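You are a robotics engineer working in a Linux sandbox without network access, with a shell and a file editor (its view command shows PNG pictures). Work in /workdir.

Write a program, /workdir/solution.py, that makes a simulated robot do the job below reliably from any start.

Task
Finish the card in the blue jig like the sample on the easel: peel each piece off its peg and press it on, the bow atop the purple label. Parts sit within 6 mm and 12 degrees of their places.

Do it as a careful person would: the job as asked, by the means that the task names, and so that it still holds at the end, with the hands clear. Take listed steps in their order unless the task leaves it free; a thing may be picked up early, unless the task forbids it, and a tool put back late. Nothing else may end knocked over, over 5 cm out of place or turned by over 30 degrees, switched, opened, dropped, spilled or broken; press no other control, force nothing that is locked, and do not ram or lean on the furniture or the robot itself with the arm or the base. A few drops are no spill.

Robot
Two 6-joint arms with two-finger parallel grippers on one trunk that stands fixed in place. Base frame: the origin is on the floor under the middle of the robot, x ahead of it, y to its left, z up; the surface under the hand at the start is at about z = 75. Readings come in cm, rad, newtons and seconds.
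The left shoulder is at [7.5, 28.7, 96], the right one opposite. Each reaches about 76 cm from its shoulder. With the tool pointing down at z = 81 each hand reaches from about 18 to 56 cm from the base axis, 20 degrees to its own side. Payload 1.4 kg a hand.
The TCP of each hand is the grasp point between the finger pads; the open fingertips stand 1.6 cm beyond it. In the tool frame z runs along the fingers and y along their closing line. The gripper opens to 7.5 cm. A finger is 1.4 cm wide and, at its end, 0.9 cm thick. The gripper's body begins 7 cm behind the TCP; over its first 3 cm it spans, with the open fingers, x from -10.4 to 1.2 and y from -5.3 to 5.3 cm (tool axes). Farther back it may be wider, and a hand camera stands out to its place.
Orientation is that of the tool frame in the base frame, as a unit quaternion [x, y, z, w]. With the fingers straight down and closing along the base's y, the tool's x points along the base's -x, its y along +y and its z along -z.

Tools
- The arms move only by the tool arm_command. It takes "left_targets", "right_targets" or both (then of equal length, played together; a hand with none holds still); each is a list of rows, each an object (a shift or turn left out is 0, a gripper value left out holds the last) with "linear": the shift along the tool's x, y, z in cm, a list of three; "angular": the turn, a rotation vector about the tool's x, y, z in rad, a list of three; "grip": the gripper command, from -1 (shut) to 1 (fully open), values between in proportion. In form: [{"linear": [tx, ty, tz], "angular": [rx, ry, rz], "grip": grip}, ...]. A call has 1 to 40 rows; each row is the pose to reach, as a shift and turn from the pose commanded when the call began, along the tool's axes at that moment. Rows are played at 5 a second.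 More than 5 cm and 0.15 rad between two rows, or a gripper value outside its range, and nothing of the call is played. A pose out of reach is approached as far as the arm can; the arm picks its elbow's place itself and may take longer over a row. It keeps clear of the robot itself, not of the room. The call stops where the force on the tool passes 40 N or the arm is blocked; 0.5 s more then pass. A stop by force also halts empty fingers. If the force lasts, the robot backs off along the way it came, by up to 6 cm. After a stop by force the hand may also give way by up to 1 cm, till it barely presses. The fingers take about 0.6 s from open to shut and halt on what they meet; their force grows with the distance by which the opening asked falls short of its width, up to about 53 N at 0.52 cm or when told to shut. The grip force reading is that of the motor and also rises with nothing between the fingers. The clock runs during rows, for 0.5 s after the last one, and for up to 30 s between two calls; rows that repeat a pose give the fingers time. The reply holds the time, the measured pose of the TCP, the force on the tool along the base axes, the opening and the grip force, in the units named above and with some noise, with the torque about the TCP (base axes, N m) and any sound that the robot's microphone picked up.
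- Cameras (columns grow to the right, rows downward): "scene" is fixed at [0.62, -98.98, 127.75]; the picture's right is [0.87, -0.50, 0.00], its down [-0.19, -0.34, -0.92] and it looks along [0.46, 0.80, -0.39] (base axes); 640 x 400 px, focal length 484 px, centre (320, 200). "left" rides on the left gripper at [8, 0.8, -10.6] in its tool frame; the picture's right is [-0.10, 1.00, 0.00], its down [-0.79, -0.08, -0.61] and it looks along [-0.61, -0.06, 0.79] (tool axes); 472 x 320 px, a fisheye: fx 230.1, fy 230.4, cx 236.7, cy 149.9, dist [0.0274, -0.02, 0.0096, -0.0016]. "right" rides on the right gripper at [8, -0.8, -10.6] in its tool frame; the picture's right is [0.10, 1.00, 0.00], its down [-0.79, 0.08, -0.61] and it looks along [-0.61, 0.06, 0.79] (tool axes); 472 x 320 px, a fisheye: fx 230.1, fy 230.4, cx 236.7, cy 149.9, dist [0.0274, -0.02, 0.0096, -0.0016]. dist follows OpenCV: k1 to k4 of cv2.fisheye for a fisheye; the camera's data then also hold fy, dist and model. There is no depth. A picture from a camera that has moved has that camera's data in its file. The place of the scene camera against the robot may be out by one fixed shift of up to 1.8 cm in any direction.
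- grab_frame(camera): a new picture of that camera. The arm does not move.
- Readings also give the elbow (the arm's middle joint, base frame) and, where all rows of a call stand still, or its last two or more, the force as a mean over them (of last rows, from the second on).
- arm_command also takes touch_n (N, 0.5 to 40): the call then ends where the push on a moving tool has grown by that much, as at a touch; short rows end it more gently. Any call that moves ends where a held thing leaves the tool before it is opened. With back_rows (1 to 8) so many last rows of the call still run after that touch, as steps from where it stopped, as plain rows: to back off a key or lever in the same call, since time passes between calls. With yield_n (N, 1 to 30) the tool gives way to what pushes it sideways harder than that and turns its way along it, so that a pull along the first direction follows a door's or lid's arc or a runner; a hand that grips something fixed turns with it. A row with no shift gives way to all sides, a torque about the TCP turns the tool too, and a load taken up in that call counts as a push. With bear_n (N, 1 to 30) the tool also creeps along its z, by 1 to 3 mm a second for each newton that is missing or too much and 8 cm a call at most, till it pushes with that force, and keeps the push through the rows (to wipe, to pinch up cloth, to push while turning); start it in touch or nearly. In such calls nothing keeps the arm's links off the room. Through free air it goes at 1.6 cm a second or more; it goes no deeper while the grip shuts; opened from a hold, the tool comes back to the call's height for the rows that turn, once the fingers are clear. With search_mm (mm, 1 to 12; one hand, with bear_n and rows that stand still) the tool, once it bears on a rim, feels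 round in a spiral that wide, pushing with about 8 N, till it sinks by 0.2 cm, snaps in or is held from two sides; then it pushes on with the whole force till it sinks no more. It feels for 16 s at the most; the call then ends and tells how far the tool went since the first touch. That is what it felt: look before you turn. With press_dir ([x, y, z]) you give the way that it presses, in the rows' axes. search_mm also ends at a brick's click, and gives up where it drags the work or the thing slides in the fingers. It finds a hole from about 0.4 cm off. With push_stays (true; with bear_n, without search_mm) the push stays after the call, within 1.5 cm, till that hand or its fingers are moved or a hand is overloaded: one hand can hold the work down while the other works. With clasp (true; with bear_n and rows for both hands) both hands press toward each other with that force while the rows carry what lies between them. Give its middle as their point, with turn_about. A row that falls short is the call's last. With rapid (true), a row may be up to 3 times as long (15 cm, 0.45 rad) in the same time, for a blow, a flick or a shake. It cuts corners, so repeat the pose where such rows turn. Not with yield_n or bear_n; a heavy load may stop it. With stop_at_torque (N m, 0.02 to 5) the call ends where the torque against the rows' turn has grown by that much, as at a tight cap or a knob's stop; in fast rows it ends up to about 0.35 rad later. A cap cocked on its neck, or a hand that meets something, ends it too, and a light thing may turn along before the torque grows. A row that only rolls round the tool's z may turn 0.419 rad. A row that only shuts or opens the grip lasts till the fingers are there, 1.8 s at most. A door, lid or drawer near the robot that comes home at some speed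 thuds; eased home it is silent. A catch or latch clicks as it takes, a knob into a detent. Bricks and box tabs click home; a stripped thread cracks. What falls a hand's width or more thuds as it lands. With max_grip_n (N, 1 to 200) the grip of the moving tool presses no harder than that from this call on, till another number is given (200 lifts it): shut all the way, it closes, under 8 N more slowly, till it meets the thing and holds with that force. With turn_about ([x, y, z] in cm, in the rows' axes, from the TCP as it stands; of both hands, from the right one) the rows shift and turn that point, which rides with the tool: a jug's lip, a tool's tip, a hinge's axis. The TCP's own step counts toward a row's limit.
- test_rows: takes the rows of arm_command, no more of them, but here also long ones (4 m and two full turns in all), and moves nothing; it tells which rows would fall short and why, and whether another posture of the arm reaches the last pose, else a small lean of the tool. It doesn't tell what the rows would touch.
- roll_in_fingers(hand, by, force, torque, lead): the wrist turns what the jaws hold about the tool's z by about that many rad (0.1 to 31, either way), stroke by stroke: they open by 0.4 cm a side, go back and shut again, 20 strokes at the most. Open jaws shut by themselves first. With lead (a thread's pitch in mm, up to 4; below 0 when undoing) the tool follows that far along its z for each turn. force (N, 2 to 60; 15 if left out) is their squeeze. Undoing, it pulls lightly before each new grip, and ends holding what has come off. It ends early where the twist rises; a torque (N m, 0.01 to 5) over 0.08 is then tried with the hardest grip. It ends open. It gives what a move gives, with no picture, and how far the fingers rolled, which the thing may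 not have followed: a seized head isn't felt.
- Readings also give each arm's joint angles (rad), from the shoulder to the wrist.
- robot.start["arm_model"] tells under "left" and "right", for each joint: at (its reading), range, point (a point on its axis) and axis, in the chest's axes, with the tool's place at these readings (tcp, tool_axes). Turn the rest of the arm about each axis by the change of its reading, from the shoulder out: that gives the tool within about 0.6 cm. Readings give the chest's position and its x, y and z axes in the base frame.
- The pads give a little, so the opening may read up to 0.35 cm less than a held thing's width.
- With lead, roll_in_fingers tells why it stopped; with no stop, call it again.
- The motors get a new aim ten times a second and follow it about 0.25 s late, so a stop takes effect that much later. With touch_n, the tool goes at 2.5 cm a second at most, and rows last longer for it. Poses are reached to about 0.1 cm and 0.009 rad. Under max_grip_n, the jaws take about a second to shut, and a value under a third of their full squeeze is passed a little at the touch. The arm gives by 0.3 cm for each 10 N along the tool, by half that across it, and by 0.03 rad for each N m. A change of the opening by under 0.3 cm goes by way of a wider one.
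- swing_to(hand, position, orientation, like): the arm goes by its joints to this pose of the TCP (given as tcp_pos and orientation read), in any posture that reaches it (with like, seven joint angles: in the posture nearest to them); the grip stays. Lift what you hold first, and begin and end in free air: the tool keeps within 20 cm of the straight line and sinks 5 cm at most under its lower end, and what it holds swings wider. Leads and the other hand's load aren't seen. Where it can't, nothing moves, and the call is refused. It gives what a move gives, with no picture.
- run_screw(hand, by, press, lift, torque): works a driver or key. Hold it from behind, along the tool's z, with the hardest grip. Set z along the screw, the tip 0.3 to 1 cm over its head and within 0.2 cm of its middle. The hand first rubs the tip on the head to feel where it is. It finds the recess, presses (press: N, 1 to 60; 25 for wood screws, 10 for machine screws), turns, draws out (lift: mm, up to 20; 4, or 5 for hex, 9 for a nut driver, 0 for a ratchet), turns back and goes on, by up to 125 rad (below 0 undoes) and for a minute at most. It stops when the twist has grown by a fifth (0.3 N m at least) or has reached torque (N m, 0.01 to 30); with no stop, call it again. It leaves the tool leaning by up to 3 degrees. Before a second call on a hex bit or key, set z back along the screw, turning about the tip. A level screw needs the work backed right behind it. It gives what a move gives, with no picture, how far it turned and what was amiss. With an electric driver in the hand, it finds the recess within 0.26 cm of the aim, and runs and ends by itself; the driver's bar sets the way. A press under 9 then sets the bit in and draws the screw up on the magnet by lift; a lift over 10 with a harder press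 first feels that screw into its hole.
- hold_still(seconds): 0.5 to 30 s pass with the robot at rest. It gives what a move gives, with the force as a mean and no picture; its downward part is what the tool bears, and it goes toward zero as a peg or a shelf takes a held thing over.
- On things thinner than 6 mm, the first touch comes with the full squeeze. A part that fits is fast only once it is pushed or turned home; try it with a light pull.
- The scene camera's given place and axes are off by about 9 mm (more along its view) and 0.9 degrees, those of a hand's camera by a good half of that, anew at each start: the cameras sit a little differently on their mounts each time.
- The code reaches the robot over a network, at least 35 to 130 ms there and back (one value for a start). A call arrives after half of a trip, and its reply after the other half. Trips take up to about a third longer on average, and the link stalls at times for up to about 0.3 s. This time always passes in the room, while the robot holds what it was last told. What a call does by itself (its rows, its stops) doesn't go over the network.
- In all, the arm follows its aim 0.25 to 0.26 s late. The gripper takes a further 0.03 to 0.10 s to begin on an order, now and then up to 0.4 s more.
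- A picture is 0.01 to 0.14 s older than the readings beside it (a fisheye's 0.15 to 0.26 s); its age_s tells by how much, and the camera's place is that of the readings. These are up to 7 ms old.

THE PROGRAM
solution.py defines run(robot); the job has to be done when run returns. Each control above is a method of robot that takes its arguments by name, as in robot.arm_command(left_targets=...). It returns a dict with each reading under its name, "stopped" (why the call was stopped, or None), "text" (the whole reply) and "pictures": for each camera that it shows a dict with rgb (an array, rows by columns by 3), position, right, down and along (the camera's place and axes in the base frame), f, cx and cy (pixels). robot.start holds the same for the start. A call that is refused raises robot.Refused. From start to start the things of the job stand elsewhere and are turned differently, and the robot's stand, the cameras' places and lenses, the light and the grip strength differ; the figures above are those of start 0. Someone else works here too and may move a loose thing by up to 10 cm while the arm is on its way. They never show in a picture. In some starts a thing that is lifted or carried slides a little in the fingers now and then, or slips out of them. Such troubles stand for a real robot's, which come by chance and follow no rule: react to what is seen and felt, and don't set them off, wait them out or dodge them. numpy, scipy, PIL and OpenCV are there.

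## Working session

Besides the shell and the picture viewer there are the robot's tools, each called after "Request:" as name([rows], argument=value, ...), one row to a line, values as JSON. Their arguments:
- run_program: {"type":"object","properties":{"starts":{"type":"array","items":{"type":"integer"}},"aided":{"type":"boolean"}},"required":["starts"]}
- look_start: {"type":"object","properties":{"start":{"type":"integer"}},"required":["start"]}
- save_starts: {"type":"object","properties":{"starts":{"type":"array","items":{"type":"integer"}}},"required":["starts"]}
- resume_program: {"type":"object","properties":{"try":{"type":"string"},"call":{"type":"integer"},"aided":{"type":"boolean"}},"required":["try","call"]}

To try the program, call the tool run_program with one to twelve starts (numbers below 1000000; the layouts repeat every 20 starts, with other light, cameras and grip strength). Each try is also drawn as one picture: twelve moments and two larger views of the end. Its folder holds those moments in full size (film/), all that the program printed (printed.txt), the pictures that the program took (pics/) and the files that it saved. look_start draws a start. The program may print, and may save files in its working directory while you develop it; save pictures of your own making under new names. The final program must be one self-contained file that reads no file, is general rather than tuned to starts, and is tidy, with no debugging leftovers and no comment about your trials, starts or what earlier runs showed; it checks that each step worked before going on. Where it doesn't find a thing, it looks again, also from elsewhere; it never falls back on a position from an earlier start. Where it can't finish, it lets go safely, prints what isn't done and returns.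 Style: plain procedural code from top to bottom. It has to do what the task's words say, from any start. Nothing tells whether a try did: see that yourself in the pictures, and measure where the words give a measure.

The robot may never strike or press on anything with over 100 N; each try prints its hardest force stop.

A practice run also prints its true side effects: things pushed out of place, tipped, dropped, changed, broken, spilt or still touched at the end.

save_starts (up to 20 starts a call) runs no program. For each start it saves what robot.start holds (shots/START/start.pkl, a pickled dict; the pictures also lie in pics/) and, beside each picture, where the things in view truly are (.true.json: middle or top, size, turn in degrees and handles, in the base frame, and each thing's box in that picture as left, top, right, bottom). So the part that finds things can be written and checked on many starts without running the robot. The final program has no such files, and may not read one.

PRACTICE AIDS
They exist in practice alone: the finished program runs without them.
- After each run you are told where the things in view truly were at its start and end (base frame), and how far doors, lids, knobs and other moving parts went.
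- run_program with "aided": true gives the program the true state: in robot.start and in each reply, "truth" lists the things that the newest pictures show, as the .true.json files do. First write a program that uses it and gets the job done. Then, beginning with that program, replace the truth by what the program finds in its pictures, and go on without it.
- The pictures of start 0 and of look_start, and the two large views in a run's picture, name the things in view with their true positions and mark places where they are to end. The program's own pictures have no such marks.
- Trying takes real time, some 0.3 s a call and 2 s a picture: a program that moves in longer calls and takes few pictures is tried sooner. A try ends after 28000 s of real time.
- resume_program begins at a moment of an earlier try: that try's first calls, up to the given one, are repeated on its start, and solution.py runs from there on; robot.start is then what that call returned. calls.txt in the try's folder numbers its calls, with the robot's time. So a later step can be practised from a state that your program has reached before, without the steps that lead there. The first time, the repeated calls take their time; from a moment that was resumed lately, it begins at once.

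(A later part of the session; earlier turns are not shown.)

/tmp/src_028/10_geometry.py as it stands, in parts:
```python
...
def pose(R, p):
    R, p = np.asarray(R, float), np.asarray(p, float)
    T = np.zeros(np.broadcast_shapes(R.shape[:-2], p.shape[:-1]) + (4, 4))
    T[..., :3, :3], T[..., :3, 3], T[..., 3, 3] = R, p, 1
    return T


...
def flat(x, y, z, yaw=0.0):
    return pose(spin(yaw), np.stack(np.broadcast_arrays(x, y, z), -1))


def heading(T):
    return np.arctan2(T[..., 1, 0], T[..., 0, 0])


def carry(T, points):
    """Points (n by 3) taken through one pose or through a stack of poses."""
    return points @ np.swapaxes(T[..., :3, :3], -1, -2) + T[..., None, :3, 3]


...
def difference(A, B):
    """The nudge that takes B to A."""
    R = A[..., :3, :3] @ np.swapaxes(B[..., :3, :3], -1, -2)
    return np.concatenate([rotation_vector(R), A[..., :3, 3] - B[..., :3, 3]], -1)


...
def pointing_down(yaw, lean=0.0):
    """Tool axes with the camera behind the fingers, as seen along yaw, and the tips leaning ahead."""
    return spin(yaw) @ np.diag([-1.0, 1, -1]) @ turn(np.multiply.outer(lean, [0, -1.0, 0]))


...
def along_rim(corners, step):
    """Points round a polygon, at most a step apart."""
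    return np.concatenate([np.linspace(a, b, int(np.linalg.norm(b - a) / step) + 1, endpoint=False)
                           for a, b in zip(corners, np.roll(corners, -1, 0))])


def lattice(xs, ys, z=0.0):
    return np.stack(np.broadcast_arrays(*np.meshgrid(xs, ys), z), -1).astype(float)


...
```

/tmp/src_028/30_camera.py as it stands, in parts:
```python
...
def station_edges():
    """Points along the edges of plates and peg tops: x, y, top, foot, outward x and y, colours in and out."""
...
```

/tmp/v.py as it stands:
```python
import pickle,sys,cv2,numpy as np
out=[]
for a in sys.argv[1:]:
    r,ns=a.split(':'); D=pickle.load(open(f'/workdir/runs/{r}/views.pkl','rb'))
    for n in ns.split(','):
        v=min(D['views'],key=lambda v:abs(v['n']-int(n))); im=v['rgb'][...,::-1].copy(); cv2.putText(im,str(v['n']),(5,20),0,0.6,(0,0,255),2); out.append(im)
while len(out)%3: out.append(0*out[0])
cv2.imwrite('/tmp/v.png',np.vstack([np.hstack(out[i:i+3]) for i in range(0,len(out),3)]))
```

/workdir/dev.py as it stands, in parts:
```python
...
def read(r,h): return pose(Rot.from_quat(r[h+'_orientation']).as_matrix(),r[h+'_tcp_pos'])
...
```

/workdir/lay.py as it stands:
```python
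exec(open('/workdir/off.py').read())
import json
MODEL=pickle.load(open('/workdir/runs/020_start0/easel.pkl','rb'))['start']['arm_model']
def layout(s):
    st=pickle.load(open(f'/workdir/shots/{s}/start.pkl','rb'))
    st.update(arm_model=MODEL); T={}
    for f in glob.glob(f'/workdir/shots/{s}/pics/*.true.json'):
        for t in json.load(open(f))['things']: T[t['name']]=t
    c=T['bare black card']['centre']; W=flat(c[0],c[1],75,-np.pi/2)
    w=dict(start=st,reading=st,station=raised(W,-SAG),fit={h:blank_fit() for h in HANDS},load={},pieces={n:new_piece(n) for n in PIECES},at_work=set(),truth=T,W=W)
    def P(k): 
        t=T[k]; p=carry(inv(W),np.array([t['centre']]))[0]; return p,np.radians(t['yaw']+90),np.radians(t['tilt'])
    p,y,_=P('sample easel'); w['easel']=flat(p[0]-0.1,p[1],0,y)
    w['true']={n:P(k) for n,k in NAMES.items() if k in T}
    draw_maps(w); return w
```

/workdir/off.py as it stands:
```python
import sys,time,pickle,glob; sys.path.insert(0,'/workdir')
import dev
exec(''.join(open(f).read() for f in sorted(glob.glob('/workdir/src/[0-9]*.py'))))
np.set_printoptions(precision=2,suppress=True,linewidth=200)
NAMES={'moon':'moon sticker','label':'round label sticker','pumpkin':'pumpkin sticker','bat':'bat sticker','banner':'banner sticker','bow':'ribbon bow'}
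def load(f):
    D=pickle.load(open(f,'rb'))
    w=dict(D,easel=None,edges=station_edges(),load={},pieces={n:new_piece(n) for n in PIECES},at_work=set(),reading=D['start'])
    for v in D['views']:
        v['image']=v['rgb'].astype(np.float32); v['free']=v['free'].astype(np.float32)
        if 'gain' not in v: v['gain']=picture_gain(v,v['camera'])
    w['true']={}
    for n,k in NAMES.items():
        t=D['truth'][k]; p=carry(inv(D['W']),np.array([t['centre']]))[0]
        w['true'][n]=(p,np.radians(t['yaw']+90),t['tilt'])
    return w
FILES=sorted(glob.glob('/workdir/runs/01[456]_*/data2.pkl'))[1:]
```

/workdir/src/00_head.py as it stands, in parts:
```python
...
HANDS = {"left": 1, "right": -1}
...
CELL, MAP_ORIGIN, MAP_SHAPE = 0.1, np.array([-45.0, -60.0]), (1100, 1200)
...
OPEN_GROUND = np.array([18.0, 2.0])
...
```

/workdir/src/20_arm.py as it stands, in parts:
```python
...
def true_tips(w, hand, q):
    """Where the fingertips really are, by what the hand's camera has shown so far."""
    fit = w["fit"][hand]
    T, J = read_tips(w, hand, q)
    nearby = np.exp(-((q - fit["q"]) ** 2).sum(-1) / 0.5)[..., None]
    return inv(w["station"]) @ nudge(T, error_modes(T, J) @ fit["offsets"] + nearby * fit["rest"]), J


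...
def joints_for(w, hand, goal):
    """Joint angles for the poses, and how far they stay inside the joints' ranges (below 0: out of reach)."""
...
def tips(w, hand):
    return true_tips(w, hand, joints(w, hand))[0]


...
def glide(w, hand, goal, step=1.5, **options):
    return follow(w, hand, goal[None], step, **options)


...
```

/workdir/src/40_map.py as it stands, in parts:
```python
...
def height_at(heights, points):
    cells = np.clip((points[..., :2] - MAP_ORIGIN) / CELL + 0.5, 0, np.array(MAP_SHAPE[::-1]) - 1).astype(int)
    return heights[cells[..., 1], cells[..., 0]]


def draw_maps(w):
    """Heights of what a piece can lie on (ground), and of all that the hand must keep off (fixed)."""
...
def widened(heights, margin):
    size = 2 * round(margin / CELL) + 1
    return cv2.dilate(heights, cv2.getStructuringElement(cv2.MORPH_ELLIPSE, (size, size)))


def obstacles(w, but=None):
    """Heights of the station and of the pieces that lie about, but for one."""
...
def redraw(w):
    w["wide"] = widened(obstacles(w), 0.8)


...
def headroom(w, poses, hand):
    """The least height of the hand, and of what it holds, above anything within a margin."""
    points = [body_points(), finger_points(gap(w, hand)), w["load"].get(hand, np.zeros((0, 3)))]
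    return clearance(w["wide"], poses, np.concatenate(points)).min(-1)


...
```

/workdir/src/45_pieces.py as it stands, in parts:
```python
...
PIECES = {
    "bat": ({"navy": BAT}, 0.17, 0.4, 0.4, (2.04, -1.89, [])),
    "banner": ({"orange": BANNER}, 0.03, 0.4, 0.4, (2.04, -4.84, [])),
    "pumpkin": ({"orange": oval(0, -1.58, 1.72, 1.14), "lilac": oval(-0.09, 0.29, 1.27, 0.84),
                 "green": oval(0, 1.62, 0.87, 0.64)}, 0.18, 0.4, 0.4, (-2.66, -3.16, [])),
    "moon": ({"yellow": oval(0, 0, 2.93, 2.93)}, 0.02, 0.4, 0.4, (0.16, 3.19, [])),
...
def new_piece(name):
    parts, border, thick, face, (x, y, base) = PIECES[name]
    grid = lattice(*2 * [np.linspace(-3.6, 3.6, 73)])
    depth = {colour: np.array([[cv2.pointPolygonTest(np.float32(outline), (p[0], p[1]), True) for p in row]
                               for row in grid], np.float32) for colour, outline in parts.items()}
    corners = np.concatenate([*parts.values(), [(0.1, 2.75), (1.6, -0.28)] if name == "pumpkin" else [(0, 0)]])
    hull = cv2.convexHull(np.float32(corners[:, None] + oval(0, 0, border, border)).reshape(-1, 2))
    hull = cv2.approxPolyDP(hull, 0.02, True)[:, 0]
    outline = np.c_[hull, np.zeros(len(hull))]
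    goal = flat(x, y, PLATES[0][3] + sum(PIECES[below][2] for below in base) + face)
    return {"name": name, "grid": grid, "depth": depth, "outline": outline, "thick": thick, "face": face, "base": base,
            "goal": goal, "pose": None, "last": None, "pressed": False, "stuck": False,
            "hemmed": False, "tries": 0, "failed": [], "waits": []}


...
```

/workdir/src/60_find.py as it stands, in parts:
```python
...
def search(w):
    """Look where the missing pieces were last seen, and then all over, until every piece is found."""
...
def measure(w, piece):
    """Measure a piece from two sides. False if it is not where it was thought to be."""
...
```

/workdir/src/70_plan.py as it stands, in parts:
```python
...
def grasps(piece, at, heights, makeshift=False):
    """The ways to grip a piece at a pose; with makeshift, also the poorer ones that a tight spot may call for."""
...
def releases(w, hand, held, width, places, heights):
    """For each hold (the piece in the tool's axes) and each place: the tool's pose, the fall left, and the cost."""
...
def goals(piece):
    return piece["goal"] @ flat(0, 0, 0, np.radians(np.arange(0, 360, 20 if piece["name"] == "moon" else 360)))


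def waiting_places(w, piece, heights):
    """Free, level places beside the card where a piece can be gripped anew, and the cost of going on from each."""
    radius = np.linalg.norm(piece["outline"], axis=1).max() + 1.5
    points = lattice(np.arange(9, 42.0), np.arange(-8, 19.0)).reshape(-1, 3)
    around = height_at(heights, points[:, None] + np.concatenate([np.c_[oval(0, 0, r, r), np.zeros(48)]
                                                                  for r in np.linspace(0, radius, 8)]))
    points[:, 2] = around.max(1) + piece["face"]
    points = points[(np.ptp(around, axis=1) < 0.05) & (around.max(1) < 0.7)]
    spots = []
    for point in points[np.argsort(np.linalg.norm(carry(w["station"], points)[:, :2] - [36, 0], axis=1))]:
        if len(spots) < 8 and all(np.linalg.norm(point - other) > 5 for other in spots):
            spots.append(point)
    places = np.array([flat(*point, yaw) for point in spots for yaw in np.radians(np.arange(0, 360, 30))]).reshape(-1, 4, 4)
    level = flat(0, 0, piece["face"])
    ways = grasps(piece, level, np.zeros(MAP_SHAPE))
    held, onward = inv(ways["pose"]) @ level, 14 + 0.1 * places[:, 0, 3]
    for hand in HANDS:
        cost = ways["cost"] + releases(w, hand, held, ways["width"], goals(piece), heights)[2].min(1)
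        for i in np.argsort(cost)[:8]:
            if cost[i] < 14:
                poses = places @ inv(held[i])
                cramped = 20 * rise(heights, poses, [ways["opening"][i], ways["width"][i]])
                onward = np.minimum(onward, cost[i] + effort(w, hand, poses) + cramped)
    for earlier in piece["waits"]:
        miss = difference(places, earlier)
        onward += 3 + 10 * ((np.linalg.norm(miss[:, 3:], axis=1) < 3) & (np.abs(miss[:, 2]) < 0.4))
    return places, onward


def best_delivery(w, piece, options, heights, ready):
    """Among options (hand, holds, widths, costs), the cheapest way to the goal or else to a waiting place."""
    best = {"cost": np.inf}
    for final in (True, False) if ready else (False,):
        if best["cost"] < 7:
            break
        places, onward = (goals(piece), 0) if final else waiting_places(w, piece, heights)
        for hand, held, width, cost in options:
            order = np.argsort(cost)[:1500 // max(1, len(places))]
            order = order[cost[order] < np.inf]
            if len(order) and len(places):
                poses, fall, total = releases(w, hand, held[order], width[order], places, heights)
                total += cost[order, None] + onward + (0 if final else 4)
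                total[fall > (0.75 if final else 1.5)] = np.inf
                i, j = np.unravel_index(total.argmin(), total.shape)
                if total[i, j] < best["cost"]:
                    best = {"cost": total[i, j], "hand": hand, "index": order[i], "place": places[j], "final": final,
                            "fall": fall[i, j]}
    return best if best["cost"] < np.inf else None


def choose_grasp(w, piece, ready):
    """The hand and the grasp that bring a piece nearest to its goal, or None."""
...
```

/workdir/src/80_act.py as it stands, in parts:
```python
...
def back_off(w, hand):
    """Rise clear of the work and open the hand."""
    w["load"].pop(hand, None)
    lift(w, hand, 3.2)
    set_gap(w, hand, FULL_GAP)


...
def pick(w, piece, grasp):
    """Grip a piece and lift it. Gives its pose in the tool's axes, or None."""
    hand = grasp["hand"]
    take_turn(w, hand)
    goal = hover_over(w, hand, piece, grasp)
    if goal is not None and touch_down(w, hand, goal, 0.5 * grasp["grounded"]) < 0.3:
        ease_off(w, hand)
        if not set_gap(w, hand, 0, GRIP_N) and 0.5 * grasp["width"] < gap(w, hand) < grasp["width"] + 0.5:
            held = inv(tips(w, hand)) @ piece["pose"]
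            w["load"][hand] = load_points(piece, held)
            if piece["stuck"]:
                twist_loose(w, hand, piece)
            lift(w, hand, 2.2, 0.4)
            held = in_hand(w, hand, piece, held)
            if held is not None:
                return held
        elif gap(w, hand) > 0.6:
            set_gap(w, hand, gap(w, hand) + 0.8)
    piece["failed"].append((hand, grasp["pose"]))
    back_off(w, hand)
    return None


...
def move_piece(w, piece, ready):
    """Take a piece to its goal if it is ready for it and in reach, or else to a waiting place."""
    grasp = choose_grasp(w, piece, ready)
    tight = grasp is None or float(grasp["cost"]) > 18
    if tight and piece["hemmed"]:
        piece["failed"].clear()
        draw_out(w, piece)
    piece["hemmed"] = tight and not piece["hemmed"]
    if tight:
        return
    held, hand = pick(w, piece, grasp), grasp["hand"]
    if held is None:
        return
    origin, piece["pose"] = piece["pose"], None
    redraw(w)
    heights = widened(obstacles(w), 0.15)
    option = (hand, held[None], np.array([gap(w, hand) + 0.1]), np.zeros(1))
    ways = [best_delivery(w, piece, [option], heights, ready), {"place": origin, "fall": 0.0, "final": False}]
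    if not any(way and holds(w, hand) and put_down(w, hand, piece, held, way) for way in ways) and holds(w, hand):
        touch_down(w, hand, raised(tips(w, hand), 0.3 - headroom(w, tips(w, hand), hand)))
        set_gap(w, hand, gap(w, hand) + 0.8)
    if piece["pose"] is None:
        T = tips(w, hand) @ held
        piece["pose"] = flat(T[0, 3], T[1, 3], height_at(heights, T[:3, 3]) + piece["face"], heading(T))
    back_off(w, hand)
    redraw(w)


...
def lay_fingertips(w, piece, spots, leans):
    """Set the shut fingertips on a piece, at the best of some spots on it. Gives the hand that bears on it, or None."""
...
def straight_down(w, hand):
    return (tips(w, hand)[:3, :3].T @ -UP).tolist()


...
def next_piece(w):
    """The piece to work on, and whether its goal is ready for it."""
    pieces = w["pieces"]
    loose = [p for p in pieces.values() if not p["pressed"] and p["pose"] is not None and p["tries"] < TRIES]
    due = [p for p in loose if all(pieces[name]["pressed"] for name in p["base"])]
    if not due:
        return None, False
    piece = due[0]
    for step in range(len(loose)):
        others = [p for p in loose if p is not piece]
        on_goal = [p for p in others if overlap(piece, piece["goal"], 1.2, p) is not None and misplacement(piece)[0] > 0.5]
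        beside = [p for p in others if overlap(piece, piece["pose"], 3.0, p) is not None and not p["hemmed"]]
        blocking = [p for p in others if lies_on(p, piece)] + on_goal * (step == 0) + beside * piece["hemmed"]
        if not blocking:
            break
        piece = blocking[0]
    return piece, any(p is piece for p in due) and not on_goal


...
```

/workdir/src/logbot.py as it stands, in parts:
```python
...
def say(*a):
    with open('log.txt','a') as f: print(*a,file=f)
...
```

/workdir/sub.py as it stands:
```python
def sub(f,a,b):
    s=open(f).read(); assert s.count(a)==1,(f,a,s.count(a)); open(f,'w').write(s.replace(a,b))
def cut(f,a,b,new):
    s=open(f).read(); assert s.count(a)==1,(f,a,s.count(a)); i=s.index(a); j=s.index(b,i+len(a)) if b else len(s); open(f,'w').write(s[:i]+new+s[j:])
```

```bash
cd /workdir; grep -E 'MEASURE pumpkin|bear_=3' runs/035_start11/log.txt | cut -c1-130; cat > /tmp/wd.py <<'EOF'
exec(open('/workdir/lay.py').read())
def world(r):
    D=pickle.load(open(f'/workdir/runs/{r}/views.pkl','rb'))
    w=dict(D,edges=station_edges(),load={},pieces={n:new_piece(n) for n in PIECES},at_work=set(),reading=dict(D['start']))
    draw_maps(w); return w
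def show(T): return '(%.2f %.2f %.2f y%.0f t%.0f)'%(*T[:3,3],np.degrees(heading(T)),np.degrees(np.arccos(min(1,abs(T[2,2])))))
def view(w,n):
    v=min(w['views'],key=lambda v:abs(v['n']-int(n))); v['image']=v['rgb'].astype(np.float32); v['free']=v['free'].astype(np.float32); return v
EOF
cat > /tmp/t1.py <<'EOF'
exec(open('/tmp/wd.py').read())
w=world('035_start11'); P=w['pieces']
for n in('bat','banner'): P[n]['pose']=P[n]['goal']; P[n]['pressed']=True
P['moon']['pose']=flat(9.6,1.3,1.2); P['label']['pose']=flat(29.5,0.4,1.0);P['bow']['pose']=flat(20.6,-0.5,0.9)
p=P['pumpkin']; p['pose']=flat(34.09,9.47,0.4,np.radians(96)); redraw(w)
heights=widened(obstacles(w,p),0.15)
level=flat(0,0,p['face']); ways=grasps(p,level,np.zeros(MAP_SHAPE)); held=inv(ways['pose'])@level
for hand in HANDS:
    poses,fall,c=releases(w,hand,held,ways['width'],goals(p),heights)
    cost=ways['cost']+c.min(1)
    for i in np.argsort(cost)[:4]: print(hand,'%.1f'%cost[i],'grip %.1f'%ways['cost'][i],'w %.1f/%.1f'%(ways['width'][i],ways['opening'][i]),'fall %.2f'%fall[i,0],show(poses[i,0]),'lean %.0f'%np.degrees(np.arcsin(-poses[i,0][2,0])))
places,onward=waiting_places(w,p,heights)
for i in np.argsort(onward)[:6]: print(show(places[i]),onward[i])
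print(np.unique(places[:,:3,3],axis=0))
g=choose_grasp(w,p,True); print(g['hand'],g['cost'],g['final'],show(g['pose']),show(g['place']))
EOF
python /tmp/t1.py
```

```text
MEASURE pumpkin try 1 True (34.09 9.47 0.37 y96 t0) true(34.1 9.5 0.2 y96 t0) miss 38.87 96 #87
MEASURE pumpkin try 2 True (34.09 9.46 0.40 y96 t0) true(34.1 9.5 0.2 y96 t0) miss 38.87 96 #157
    #166 r n8 [-1.52 -0.09 -0.07] bear_=3 -> (33.71 8.99 0.33 y30 t2) F [-1 -4  5] gap 0.01 0.2  ['head pan, tilt: [0.023, 0.932]'
MEASURE pumpkin try 3 True (34.10 9.46 0.40 y96 t0) true(34.1 9.5 0.2 y96 t0) miss 38.87 96 #174
MEASURE pumpkin try 4 True (34.09 9.47 0.40 y96 t0) true(34.1 9.5 0.2 y96 t0) miss 38.87 96 #180
    #192 r n8 [-1.52 -0.09 -0.08] bear_=3 -> (33.81 9.08 0.33 y30 t3) F [ 2 -1  5] gap 0.0 17.4  ['head pan, tilt: [0.023, 0.932]'
MEASURE pumpkin try 5 True (34.10 9.47 0.40 y96 t0) true(34.1 9.5 0.2 y96 t0) miss 38.88 96 #200
MEASURE pumpkin try 6 True (34.10 9.47 0.40 y96 t0) true(34.1 9.5 0.2 y96 t0) miss 38.87 96 #206
    #214 r n7 [-1.26 -0.07 -0.05] bear_=3 -> (33.80 9.07 0.37 y30 t2) F [4 0 6] gap 0.0 0.2  ['head pan, tilt: [0.023, 0.932]']
MEASURE pumpkin try 7 True (34.09 9.46 0.40 y96 t0) true(34.1 9.5 0.2 y96 t0) miss 38.87 96 #222
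MEASURE pumpkin try 8 True (34.09 9.47 0.40 y96 t0) true(34.1 9.5 0.2 y96 t0) miss 38.87 96 #228
    #238 r n8 [-1.52 -0.09 -0.06] bear_=3 -> (33.80 9.05 0.31 y29 t2) F [ 2 -2  5] gap 0.01 0.4  ['head pan, tilt: [0.023, 0.932]'
MEASURE pumpkin try 9 True (34.10 9.47 0.40 y96 t0) true(34.1 9.5 0.2 y96 t0) miss 38.87 96 #246
MEASURE pumpkin try 10 True (34.09 9.47 0.40 y96 t0) true(34.1 9.5 0.2 y96 t0) miss 38.87 96 #252
    #262 r n8 [-1.52 -0.1  -0.08] bear_=3 -> (33.81 9.06 0.34 y30 t3) F [ 5 -1  6] gap 0.0 0.7  ['head pan, tilt: [0.023, 0.932]']
MEASURE pumpkin try 11 True (34.10 9.47 0.40 y96 t0) true(34.1 9.5 0.2 y96 t0) miss 38.87 96 #270
MEASURE pumpkin try 12 True (34.10 9.47 0.40 y96 t0) true(34.1 9.5 0.2 y96 t0) miss 38.87 96 #276
    #285 r n8 [-1.52 -0.09 -0.08] bear_=3 -> (33.83 9.06 0.40 y30 t3) F [-3 -6  7] gap 0.0 10.6  ['head pan, tilt: [0.023, 0.932]'
left 1.2 grip 1.1 w 5.8/7.1 fall 0.00 (-2.61 -3.15 0.84 y180 t0) lean -0
left 1.3 grip 1.1 w 5.8/7.1 fall 0.00 (-2.61 -3.15 0.84 y-0 t0) lean -0
left 1.8 grip 1.7 w 5.8/7.1 fall 0.00 (-2.44 -3.13 0.84 y-173 t0) lean -0
left 1.9 grip 1.7 w 5.8/7.1 fall 0.00 (-2.78 -3.13 0.84 y173 t0) lean -0
right inf grip 3.9 w 3.8/5.1 fall 0.40 (-2.66 -4.98 1.48 y-90 t20) lean -20
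right inf grip 4.9 w 3.8/4.5 fall 0.40 (-2.66 -4.98 1.48 y-90 t20) lean -20
right inf grip 3.9 w 3.8/5.1 fall 0.40 (-2.66 -4.14 1.48 y90 t20) lean -20
right inf grip 4.9 w 3.8/4.5 fall 0.40 (-2.66 -4.14 1.48 y90 t20) lean -20
(10.00 13.00 0.40 y120 t0) 15.0
(10.00 13.00 0.40 y150 t0) 15.0
(10.00 13.00 0.40 y180 t0) 15.0
(10.00 13.00 0.40 y-150 t0) 15.0
(10.00 13.00 0.40 y-30 t0) 15.0
(10.00 13.00 0.40 y-60 t0) 15.0
[[10.  13.   0.4]
 [11.  18.   0.4]
 [16.  13.   0.4]
 [22.  13.   0.4]
 [28.  13.   0.4]
 [37.  -8.   0.4]
 [37.  -2.   0.4]
 [37.   4.   0.4]]
right 23.264934193605527 False (35.48 9.62 0.04 y6 t0) (37.00 -8.00 0.40 y30 t0)
```

```bash
cd /workdir; cat > /tmp/t5.py <<'EOF'
exec(open('/tmp/wd.py').read())
w=world('035_start13'); hand='right'
q=view(w,346)['q']; w['reading']['right_joint angles']=q; here=tips(w,hand)
goal=pose(pointing_down(np.radians(30)),[0.68,3.92,4.9])
there=joints_for(w,hand,goal)[0]; print(q,there)
move = goal[:3, 3] - here[:3, 3]
share = np.linspace(0, 1, int(max(np.linalg.norm(move) / 2.5, np.abs(there - q).max() / 0.1)) + 2)[:, None]
path = true_tips(w, hand, q + share * (there - q))[0]; jp=path.copy()
path[:, :3, 3] = here[:3, 3] + share * move
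path[:, 2, 3] += maximum_filter1d(np.maximum(0, 1.2 - headroom(w, path, hand)), 3)
qq,room=joints_for(w,hand,path); d=difference(path,true_tips(w,hand,qq)[0])
for i in range(0,len(path),3): print(show(path[i]),show(jp[i]),qq[i],'%.2f'%room[i],d[i,3:])
EOF
python /tmp/t5.py; grep -n -B6 -A1 'PUT bow FAILED' runs/035_start11/log.txt runs/035_start8/log.txt | cut -c1-190;  grep -n -B12 'PICK banner FAILED' runs/035_start7/log.txt | cut -c1-170
```

```text
[ 0.81  0.92  0.    1.08  0.84  1.13 -0.98] [0.79 1.17 0.   0.67 1.3  1.55 1.82]
(-0.08 2.78 6.76 y15 t30) (-0.08 2.78 6.76 y15 t30) [ 0.81  0.92  0.    1.08  0.84  1.13 -0.98] 0.60 [0. 0. 0.]
(-0.00 2.90 6.56 y-5 t27) (0.87 2.02 6.44 y-5 t27) [ 0.81  1.02  0.    0.9   0.96  1.17 -0.68] 0.42 [ 0. -0. -0.]
(0.08 3.02 6.36 y-23 t24) (1.47 1.26 6.29 y-23 t24) [ 0.8   1.12  0.    0.71  1.08  1.22 -0.38] 0.23 [-0.  0.  0.]
(0.16 3.15 6.17 y-41 t20) (1.70 0.63 6.25 y-41 t20) [ 0.79  1.23  0.    0.5   1.21  1.26 -0.09] 0.02 [-0.  0.  0.]
(0.24 3.27 5.97 y-57 t17) (1.63 0.24 6.24 y-57 t17) [0.78 1.37 0.   0.26 1.36 1.31 0.2 ] -1.00 [-0.25  0.25  0.36]
(0.33 3.39 5.77 y-74 t14) (1.34 0.16 6.18 y-74 t14) [0.77 1.38 0.   0.26 1.39 1.35 0.49] -1.00 [-0.64  0.67  0.91]
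(0.41 3.51 5.57 y-92 t11) (0.97 0.44 6.04 y-92 t11) [0.76 1.38 0.   0.26 1.42 1.4  0.79] -1.00 [-0.5   0.53  0.72]
(0.49 3.63 5.37 y-109 t8) (0.63 1.10 5.79 y-109 t8) [0.76 1.35 0.   0.31 1.41 1.44 1.09] -0.17 [-0.  0.  0.]
(0.57 3.76 5.17 y-127 t4) (0.45 2.11 5.45 y-127 t4) [0.77 1.24 0.   0.52 1.33 1.49 1.39] 0.03 [-0.  0.  0.]
(0.65 3.88 4.97 y-144 t1) (0.57 3.43 5.04 y-144 t1) [0.78 1.18 0.   0.64 1.31 1.54 1.71] 0.15 [-0.  0.  0.]
runs/035_start11/log.txt-525-   fit bow (20.58 -0.58 3.18 y-95 t1) [0.81] [0.88]
runs/035_start11/log.txt-526-  held (0.44 0.10 -0.26 y-90 t10) -> (0.57 0.07 -0.29 y-88 t9) gap 3.31 at (20.58 -0.58 3.18 y-95 t1) true(20.6 -0.6 3.2 y-94 t0)
runs/035_start11/log.txt-527-PICK bow ok #449
runs/035_start11/log.txt-528-  put to (0.56 3.83 1.88 y0 t0) fall 0.07
runs/035_start11/log.txt-529-    #450 l n16 [20.41  4.53 -6.22] -> (16.74 0.11 3.51 y-165 t8) F [ 5 -5  1] gap 2.22 0.0 stopped in row 6 (left hand): the held t ['head pan, tilt: [0.023, 0.9
runs/035_start11/log.txt-530-  TRAVEL FAILED left (0.61 4.44 3.76 y-88 t9)
runs/035_start11/log.txt:531:PUT bow FAILED None #450
runs/035_start11/log.txt-532-    #451 l n7 [-0.79 -0.12 -3.12] -> (16.88 0.03 6.50 y-165 t8) F [-8  6  1] gap 0.0 32.9  ['head pan, tilt: [0.023, 0.932]']
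--
runs/035_start8/log.txt-499-   fit bow (18.12 -2.04 2.77 y-122 t1) [0.78] [0.93]
runs/035_start8/log.txt-500-  held (0.34 -0.20 -0.27 y-90 t0) -> (0.35 -0.03 -0.27 y-89 t1) gap 3.34 at (18.12 -2.04 2.77 y-122 t1) true(18.2 -1.8 2.9 y-121 t1)
runs/035_start8/log.txt-501-PICK bow ok #417
runs/035_start8/log.txt-502-  put to (0.56 3.83 1.88 y0 t0) fall 0.03
runs/035_start8/log.txt-503-    #418 l n35 [18.62 -1.38 -2.62] -> (17.37 -1.61 3.85 y158 t0) F [-6  5  0] gap 2.28 0.0 stopped in row 5 (left hand): the held t ['stopped in row 5 (left hand)
runs/035_start8/log.txt-504-  TRAVEL FAILED left (0.52 4.17 3.64 y-89 t1)
runs/035_start8/log.txt:505:PUT bow FAILED None #418
runs/035_start8/log.txt-506-    #419 l n7 [-0.2  -0.07 -3.19] -> (17.37 -1.62 6.80 y158 t0) F [ 1  1 -2] gap 0.0 16.0  
102-   fit banner (8.67 -7.21 0.67 y-115 t26) [1.] [0.96]
103-    #93 l n4 [0.94 0.11 1.46] -> (9.14 -7.40 2.26 y164 t30) F [-2  0  1] gap 5.8 0.0  
104-   look #95 l agree 252/152 (9.16 -7.43 2.27 y164 t30) rest [ 0.31 -0.39 -0.11 -0.04 -0.07  0.02]
105-   fit banner (8.66 -7.22 0.67 y-115 t26) [1.] [0.96]
106-    #96 l n3 [0.37 0.07 0.7 ] -> (9.19 -7.40 1.42 y163 t30) F [-2  1  1] gap 5.8 0.1  
107-  hover (9.19 -7.41 0.68 y164 t30) (8.66 -7.22 0.67 y-115 t26) true(8.7 -7.3 0.5 y-114 t22)
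108-    #97 l n6 [0.41 0.03 0.73] -> (9.37 -7.40 0.78 y163 t31) F [ 0  3 12] gap 5.79 0.1  
109-  touch 0.11
110-    #98 l n2 [-0.19 -0.02 -0.32] -> (9.31 -7.44 0.88 y163 t31) F [ 2  0 -2] gap 5.76 0.1  
111-    #99 l n2 [] max_g=7.5 -> (9.35 -7.41 0.93 y163 t31) F [0 0 0] gap 0.0 0.1  
112-    #100 l n7 [-1.61 -0.14 -2.75] -> (9.31 -7.38 4.12 y163 t31) F [-2  0 -1] gap 0.0 0.1  
113-    #101 l n2 [] max_g=200 -> (9.27 -7.38 4.09 y163 t30) F [ 1  0 -1] gap 7.46 0.1  
114:PICK banner FAILED #101
```

```bash
cd /workdir; cat > /tmp/p.py <<'EOF'
from sub import *
f='src/20_arm.py'
sub(f,'''        path[:, :3, 3] = here[:3, 3] + share * move
        path[-1] = goal
''','''        straight = pose(path[:, :3, :3], here[:3, 3] + share * move)
        if attempt < 2 and joints_for(w, hand, straight)[1].min() > -0.15:
            path = straight
        path[-1] = goal
''')
f='src/70_plan.py'
cut(f,'''    radius = np.linalg.norm(piece["outline"], axis=1).max() + 1.5''','''    level = flat(0, 0, piece["face"])''','''    points = lattice(np.arange(9, 42.0), np.arange(-9, 19.0)).reshape(-1, 3)
    points = points[np.argsort(np.linalg.norm(carry(w["station"], points)[:, :2] - [36, 0], axis=1))]
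    places = flat(points[:, :1], points[:, 1:2], 0, np.radians(np.arange(0, 360, 30)))
    rim = along_rim(piece["outline"], 0.6)
    rim *= 1 + 0.7 / np.linalg.norm(rim, axis=1)[:, None]
    around = height_at(heights, carry(places, np.concatenate([0.3 * rim, 0.7 * rim, rim])))
    places[..., 2, 3] = around.max(-1) + piece["face"]
    free, chosen = (np.ptp(around, axis=-1) < 0.05) & (around.max(-1) < 0.7), []
    for i in np.argsort(free.sum(1) < 8, kind="stable"):
        if free[i].any() and len(chosen) < 16 and all(np.linalg.norm(points[i] - points[j]) > 3.5 for j in chosen):
            chosen.append(i)
    places = places[chosen][free[chosen]]
''')
sub(f,'[:1500 // max','[:5000 // max')
f='src/80_act.py'
sub(f,'''    piece = due[0]
''','''    piece = min(due, key=lambda p: p["setbacks"] // 2)
''')
sub(f,'''    if tight:
        return
''','''    if tight:
        piece["setbacks"] += 1
        return
''')
sub(f,'''    piece["failed"].append((hand, grasp["pose"]))
''','''    piece["failed"].append((hand, grasp["pose"]))
    piece["setbacks"] += 1
''')
sub('src/45_pieces.py','"tries": 0,','"tries": 0, "setbacks": 0,')
EOF
PYTHONPATH=. python /tmp/p.py; time python /tmp/t1.py | tail -26
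cat > src/dragtest.py <<'EOF'
def finish_card(w):
    search(w)
    for name,force,length in [('bow',3,3),('moon',3,3),('moon',8,4),('bat',3,4),('bat',8,4),('banner',5,4),('bow',6,4),('pumpkin',5,4)]:
        piece=w['pieces'][name]
        if piece['pose'] is None: search(w)
        if not (measure(w,piece) or (piece['pose'] is not None and measure(w,piece))): search(w); measure(w,piece)
        spots = piece["grid"][np.max([*piece["depth"].values()], 0) > 0.15]
        hand = lay_fingertips(w, piece, spots[::len(spots) // 40], np.radians([-28, -24, -16, -8, 0, 10, 20]))
        if hand:
            way = np.r_[OPEN_GROUND - piece["pose"][:2, 3], 0] if name in('bow','banner') else np.array([1.,0,0]) if name!='pumpkin' else np.array([0,1.,0])
            glide(w, hand, pose(np.eye(3),length*way/np.linalg.norm(way))@tips(w,hand), 0.25, bear_n=force, press_dir=straight_down(w, hand))
            back_off(w, hand)
        say('DRAG',name,force,hand)
        measure(w,piece)
EOF
./build.sh dragtest
```

```text
right inf grip 4.9 w 3.8/4.5 fall 0.40 (-2.66 -4.98 1.48 y-90 t20) lean -20
right inf grip 3.9 w 3.8/5.1 fall 0.40 (-2.66 -4.14 1.48 y90 t20) lean -20
right inf grip 4.9 w 3.8/4.5 fall 0.40 (-2.66 -4.14 1.48 y90 t20) lean -20
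(9.00 14.00 0.40 y-30 t0) 14.9
(9.00 14.00 0.40 y-60 t0) 14.9
(9.00 14.00 0.40 y-90 t0) 14.9
(9.00 14.00 0.40 y-120 t0) 14.9
(9.00 14.00 0.40 y0 t0) 14.9
(9.00 14.00 0.40 y30 t0) 14.9
[[ 9.  14.   0.4]
 [12.  12.   0.4]
 [14.  15.   0.4]
 [16.  12.   0.4]
 [18.  15.   0.4]
 [20.  12.   0.4]
 [22.  15.   0.4]
 [24.  12.   0.4]
 [28.  12.   0.4]
 [36.  -9.   0.4]
 [36.  -5.   0.4]
 [36.  -1.   0.4]
 [36.   3.   0.4]
 [39.  -7.   0.4]
 [39.  -3.   0.4]
 [39.   1.   0.4]]
right 23.15960938667967 False (35.48 9.62 0.04 y6 t0) (36.00 -9.00 0.40 y30 t0)
real	0m14.547s
user	0m13.538s
sys	0m0.578s
```

Request:
run_program(starts=[17], aided=true)

```text
start 17: the program crashed; ended at 426 s after 192 calls; force stops 0; side effects: none; picture: runs/036_start17/film.png
truly, at the start (base frame, cm): moon sticker middle [38.8, -12.0, 75.2], turned 23.0 degrees; round label sticker middle [17.4, -16.8, 75.6], turned -122.0 degrees; pumpkin sticker middle [24.3, 2.5, 75.6], turned -121.0 degrees; bat sticker middle [38.0, -3.4, 75.2], turned 40.0 degrees; banner sticker middle [36.0, -24.4, 75.2], turned -93.0 degrees; ribbon bow middle [16.1, -5.8, 75.4], turned 131.0 degrees; bare black card middle [26.5, 11.0, 75.7], turned -90.0 degrees; glue stick cap middle [45.0, 9.5, 82.8], turned 90.0 degrees; glue stick middle [45.0, 9.5, 79.0], turned 90.0 degrees; sample easel middle [24.9, 25.8, 82.5], turned -86.0 degrees; punch lever middle [52.8, -8.5, 80.4], turned to -0.0 degrees (shut 0.0, open 17.0); tablet middle [56.5, -37.4, 75.8], turned 90.0 degrees; circle punch middle [53.0, -8.5, 77.3], turned 90.0 degrees; purple card strip middle [57.0, 0.5, 75.0], turned 93.0 degrees; burnisher middle [63.0, -22.1, 75.2], turned 90.0 degrees
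truly, at the end (base frame, cm): moon sticker middle [38.8, -12.0, 75.2], turned 23.0 degrees; round label sticker middle [17.4, -16.8, 75.6], turned -122.0 degrees; pumpkin sticker middle [24.3, 2.5, 75.6], turned -121.0 degrees; bat sticker middle [38.0, -3.4, 75.2], turned 40.0 degrees; banner sticker middle [36.0, -24.4, 75.2], turned -93.0 degrees; ribbon bow middle [16.1, -5.8, 75.4], turned 131.0 degrees; bare black card middle [26.5, 11.0, 75.7], turned -90.0 degrees; glue stick cap middle [45.0, 9.5, 82.8], turned 90.0 degrees; glue stick middle [45.0, 9.5, 79.0], turned 90.0 degrees; sample easel middle [24.9, 25.8, 82.5], turned -86.0 degrees; circle punch middle [53.0, -8.5, 77.3], turned 90.0 degrees; punch lever middle [52.8, -8.5, 80.4], turned to -0.0 degrees (shut 0.0, open 17.0); purple card strip middle [57.0, 0.5, 75.0], turned 93.0 degrees; tablet power key middle [53.0, -23.7, 75.8], slid to -0.0 (shut 0.0, open 0.2); press crank middle [71.0, 30.9, 88.2], turned to 0.0 degrees (shut 0.0, open 1440.0); craft button middle [66.5, -2.5, 75.1], turned 90.0 degrees
truly, parts that move: punch lever turns from 0 (shut) to 17 (open) degrees: -0 at the start, -0 to -0 on the way, -0 at the end; steel roller turns from -10 (shut) to 1100 (open) degrees: 0 at the start, 0 to 0 on the way, 0 at the end; press crank turns from 0 (shut) to 1440 (open) degrees: 0 at the start, 0 to 0 on the way, 0 at the end; tablet power key slides from 0 (shut) to 2 (open) mm: -0 at the start, -0 to -0 on the way, -0 at the end
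Traceback (most recent call last):
  File "solution.py", line 1538, in run
    try: _run(robot)
         ~~~~^^^^^^^
  File "solution.py", line 1464, in run
    finish_card(w)
    ~~~~~~~~~~~^^^
  File "solution.py", line 1551, in finish_card
    hand = lay_fingertips(w, piece, spots[::len(spots) // 40], np.radians([-28, -24, -16, -8, 0, 10, 20]))
  File "solution.py", line 1330, in lay_fingertips
    R, top = pointing_down(yaw, lean), carry(piece["pose"], spots + (piece["thick"] - piece["face"]) * UP)
                                       ~~~~~^^^^^^^^^^^^^^^^^^^^^^^^^^^^^^^^^^^^^^^^^^^^^^^^^^^^^^^^^^^^^^
  File "solution.py", line 105, in carry
    return points @ np.swapaxes(T[..., :3, :3], -1, -2) + T[..., None, :3, 3]
                                ~^^^^^^^^^^^^^
TypeError: 'NoneType' object is not subscriptable
```

```bash
cd /workdir; grep -E '^(MEASURE|DRAG|SEARCH)|bear_|touch|found bow' runs/036_start17/log.txt | cut -c1-150; grep -B8 -A2 'bear_=8' runs/036_start17/log.txt | head -24 | cut -c1-140
```

```text
SEARCH ['bat', 'banner', 'pumpkin', 'moon', 'label', 'bow']
  found bow (27.48 -11.51 0.68 y-6 t4) true(16.8 -10.4 0.4 y-139 t0)
MEASURE bow try 0 False None true(16.8 -10.4 0.4 y-139 t0)  #41
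SEARCH ['bow']
  found bow (16.70 -10.36 0.28 y-142 t0) true(16.8 -10.4 0.4 y-139 t0)
MEASURE bow try 0 True (16.75 -10.33 0.28 y-142 t0) true(16.8 -10.4 0.4 y-139 t0) miss 21.57 142 #61
  touch -0.20
    #73 l n14 [-2.71 -0.29 -1.29] bear_=3 -> (17.18 -8.03 0.92 y-89 t27) F [-8  3  5] gap 0.0 0.1  
DRAG bow 3 left
MEASURE bow try 0 True (16.77 -10.36 0.28 y-141 t0) true(16.8 -10.4 0.4 y-139 t0) miss 21.60 141 #81
MEASURE moon try 0 True (23.02 12.29 0.40 y-0 t0) true(23.0 12.3 0.2 y113 t0) miss 24.62 0 #88
  touch -0.05
    #97 r n13 [ 1.84 -2.36 -0.17] bear_=3 -> (23.33 12.56 0.39 y-46 t6) F [ 2 10  7] gap 0.0 0.1  
DRAG moon 3 right
MEASURE moon try 0 True (23.02 12.29 0.40 y-0 t0) true(23.0 12.3 0.2 y113 t0) miss 24.61 0 #105
MEASURE moon try 0 True (22.99 12.28 0.40 y0 t0) true(23.0 12.3 0.2 y113 t0) miss 24.59 0 #111
  touch -0.04
    #119 r n18 [ 2.46 -3.15 -0.22] bear_=8 -> (23.43 12.45 0.26 y-46 t8) F [ 1 12 13] gap 0.01 0.0  
DRAG moon 8 right
MEASURE moon try 0 True (23.02 12.29 0.40 y-0 t0) true(23.0 12.3 0.2 y113 t0) miss 24.62 0 #127
MEASURE bat try 0 True (14.35 11.47 0.40 y129 t0) true(14.4 11.5 0.2 y130 t0) miss 18.19 129 #133
  touch -0.10
    #142 r n17 [ 2.47 -3.12 -0.22] bear_=3 -> (15.10 11.83 0.40 y-47 t8) F [ 0 11  8] gap 0.01 4.6  
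DRAG bat 3 right
MEASURE bat try 0 True (14.37 11.47 0.40 y129 t0) true(14.4 11.5 0.2 y130 t0) miss 18.19 129 #150
MEASURE bat try 0 True (14.36 11.47 0.40 y130 t0) true(14.4 11.5 0.2 y130 t0) miss 18.19 130 #156
  touch -0.16
    #166 r n17 [ 2.47 -3.12 -0.22] bear_=8 -> (15.03 11.75 0.20 y-46 t8) F [ 0 11 13] gap 0.0 0.1  
DRAG bat 8 right
MEASURE bat try 0 True (14.37 11.47 0.40 y129 t0) true(14.4 11.5 0.2 y130 t0) miss 18.19 129 #174
MEASURE banner try 0 False None true(35.4 9.5 0.2 y-3 t0)  #180
SEARCH ['banner']
  found bow (16.77 -10.36 0.28 y-141 t0) true(16.8 -10.4 0.4 y-139 t0)
MEASURE banner try 0 False None true(35.4 9.5 0.2 y-3 t0)  #192
MEASURE moon try 0 True (22.99 12.28 0.40 y0 t0) true(23.0 12.3 0.2 y113 t0) miss 24.59 0 #111
    #112 r n8 [ 1.65 -1.16  2.41] -> (22.73 12.50 2.92 y-45 t0) F [-4 -2  1] gap 7.51 0.0  
   look #114 r agree 220/116 (22.88 12.64 3.03 y-45 t0) rest [-0.08 -0.04 -0.19  0.1  -0.15  0.09]
    #115 r n2 [] max_g=10 -> (22.99 12.75 2.95 y-46 t0) F [-1  0  0] gap 0.06 0.1  
    #116 r n4 [0.14 0.23 1.57] -> (22.68 12.39 1.54 y-45 t0) F [-1 -1  1] gap 0.06 0.1  
    #117 r n2 [ 0.01 -0.18  0.53] -> (22.82 12.46 1.00 y-45 t0) F [0 1 1] gap 0.06 0.0  
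    #118 r n5 [-0.01 -0.04  0.69] -> (22.77 12.46 0.36 y-45 t0) F [-1  0  4] gap 0.06 0.0  
  touch -0.04
    #119 r n18 [ 2.46 -3.15 -0.22] bear_=8 -> (23.43 12.45 0.26 y-46 t8) F [ 1 12 13] gap 0.01 0.0  
    #120 r n7 [-0.35  0.56 -3.13] -> (26.24 12.52 3.05 y-45 t0) F [ 1  0 -2] gap 0.03 0.0  
    #121 r n2 [] max_g=200 -> (26.28 12.56 3.19 y-45 t1) F [1 0 0] gap 7.5 0.1  
--
   look #159 r agree 194/112 (14.24 11.49 2.95 y-45 t0) rest [-0.21  0.12  0.02 -0.04 -0.1  -0.12]
    #160 r n2 [] max_g=10 -> (14.31 11.48 2.90 y-45 t0) F [0 0 0] gap 0.0 0.1  
    #161 r n4 [-0.04 -0.23  1.5 ] -> (14.42 11.60 1.21 y-45 t0) F [ 4  4 -2] gap 0.0 0.0  
    #162 r n2 [-0.04  0.02  0.21] -> (14.38 11.67 0.93 y-45 t0) F [3 3 0] gap 0.0 0.2  
    #163 r n5 [0.06 0.01 0.64] -> (14.38 11.61 0.42 y-45 t0) F [-1 -1  1] gap 0.0 0.0  
    #164 r n3 [-0.01 -0.01  0.26] -> (14.36 11.64 0.30 y-45 t0) F [ 1 -1  3] gap 0.0 0.2  
    #165 r n3 [ 0.04 -0.01  0.3 ] -> (14.38 11.67 0.24 y-45 t0) F [2 3 7] gap 0.0 0.1  
  touch -0.16
    #166 r n17 [ 2.47 -3.12 -0.22] bear_=8 -> (15.03 11.75 0.20 y-46 t8) F [ 0 11 13] gap 0.0 0.1  
    #167 r n7 [-0.32  0.55 -3.14] -> (17.83 11.46 2.66 y-45 t1) F [ 0  0 -2] gap 0.0 0.1  
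    #168 r n2 [] max_g=200 -> (17.87 11.54 2.74 y-45 t0) F [ 2  1 -1] gap 7.51 0.1  
```

```bash
cd /workdir; grep -E 'found (banner|pumpkin)' runs/036_start17/log.txt; for d in runs/03[45]_*; do grep -E '^  found' $d/log.txt | python -c "
import sys,re
for l in sys.stdin:
    m=re.findall(r'\((\S+) (\S+) (\S+) y(\S+) t(\S+)\)',l)
    if len(m)==2:
        a,b=[[float(x) for x in k] for k in m]
        if abs(a[0]-b[0])+abs(a[1]-b[1])>1.5: print('$d'[5:],l.strip())
    elif 'None' in l: print('$d'[5:],l.strip())
"; done; python /tmp/v.py 036_start17:18,21,24,27,30,33
```

```text
  found banner (7.53 -3.78 0.69 y4 t46) true(35.4 9.5 0.2 y-3 t0)
  found pumpkin (8.49 -2.27 0.70 y-31 t16) true(8.5 -2.2 0.6 y-31 t14)
  found banner (7.46 -4.03 0.86 y-25 t36) true(35.4 9.5 0.2 y-3 t0)
  found pumpkin (8.45 -2.72 0.71 y-29 t16) true(8.5 -2.2 0.6 y-31 t14)
  found banner (7.04 -3.82 0.55 y-10 t21) true(35.4 9.5 0.2 y-3 t0)
  found pumpkin (8.50 -2.20 0.85 y-31 t13) true(8.5 -2.2 0.6 y-31 t14)
034_start1 found bow (8.69 -4.10 0.72 y177 t18) true(34.1 -6.8 0.4 y-145 t0)
035_start11 found banner (35.80 9.20 0.40 y-85 t0) true(26.2 -10.0 0.2 y148 t0)
035_start14 found banner (28.06 -8.63 0.68 y-45 t32) true(18.4 -5.0 0.8 y-80 t0)
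035_start14 found bow (24.19 -9.16 0.74 y-131 t16) true(15.8 2.9 1.0 y73 t0)
035_start7 found banner (21.71 10.96 0.40 y44 t0) true(8.7 -7.3 0.5 y-114 t22)
```

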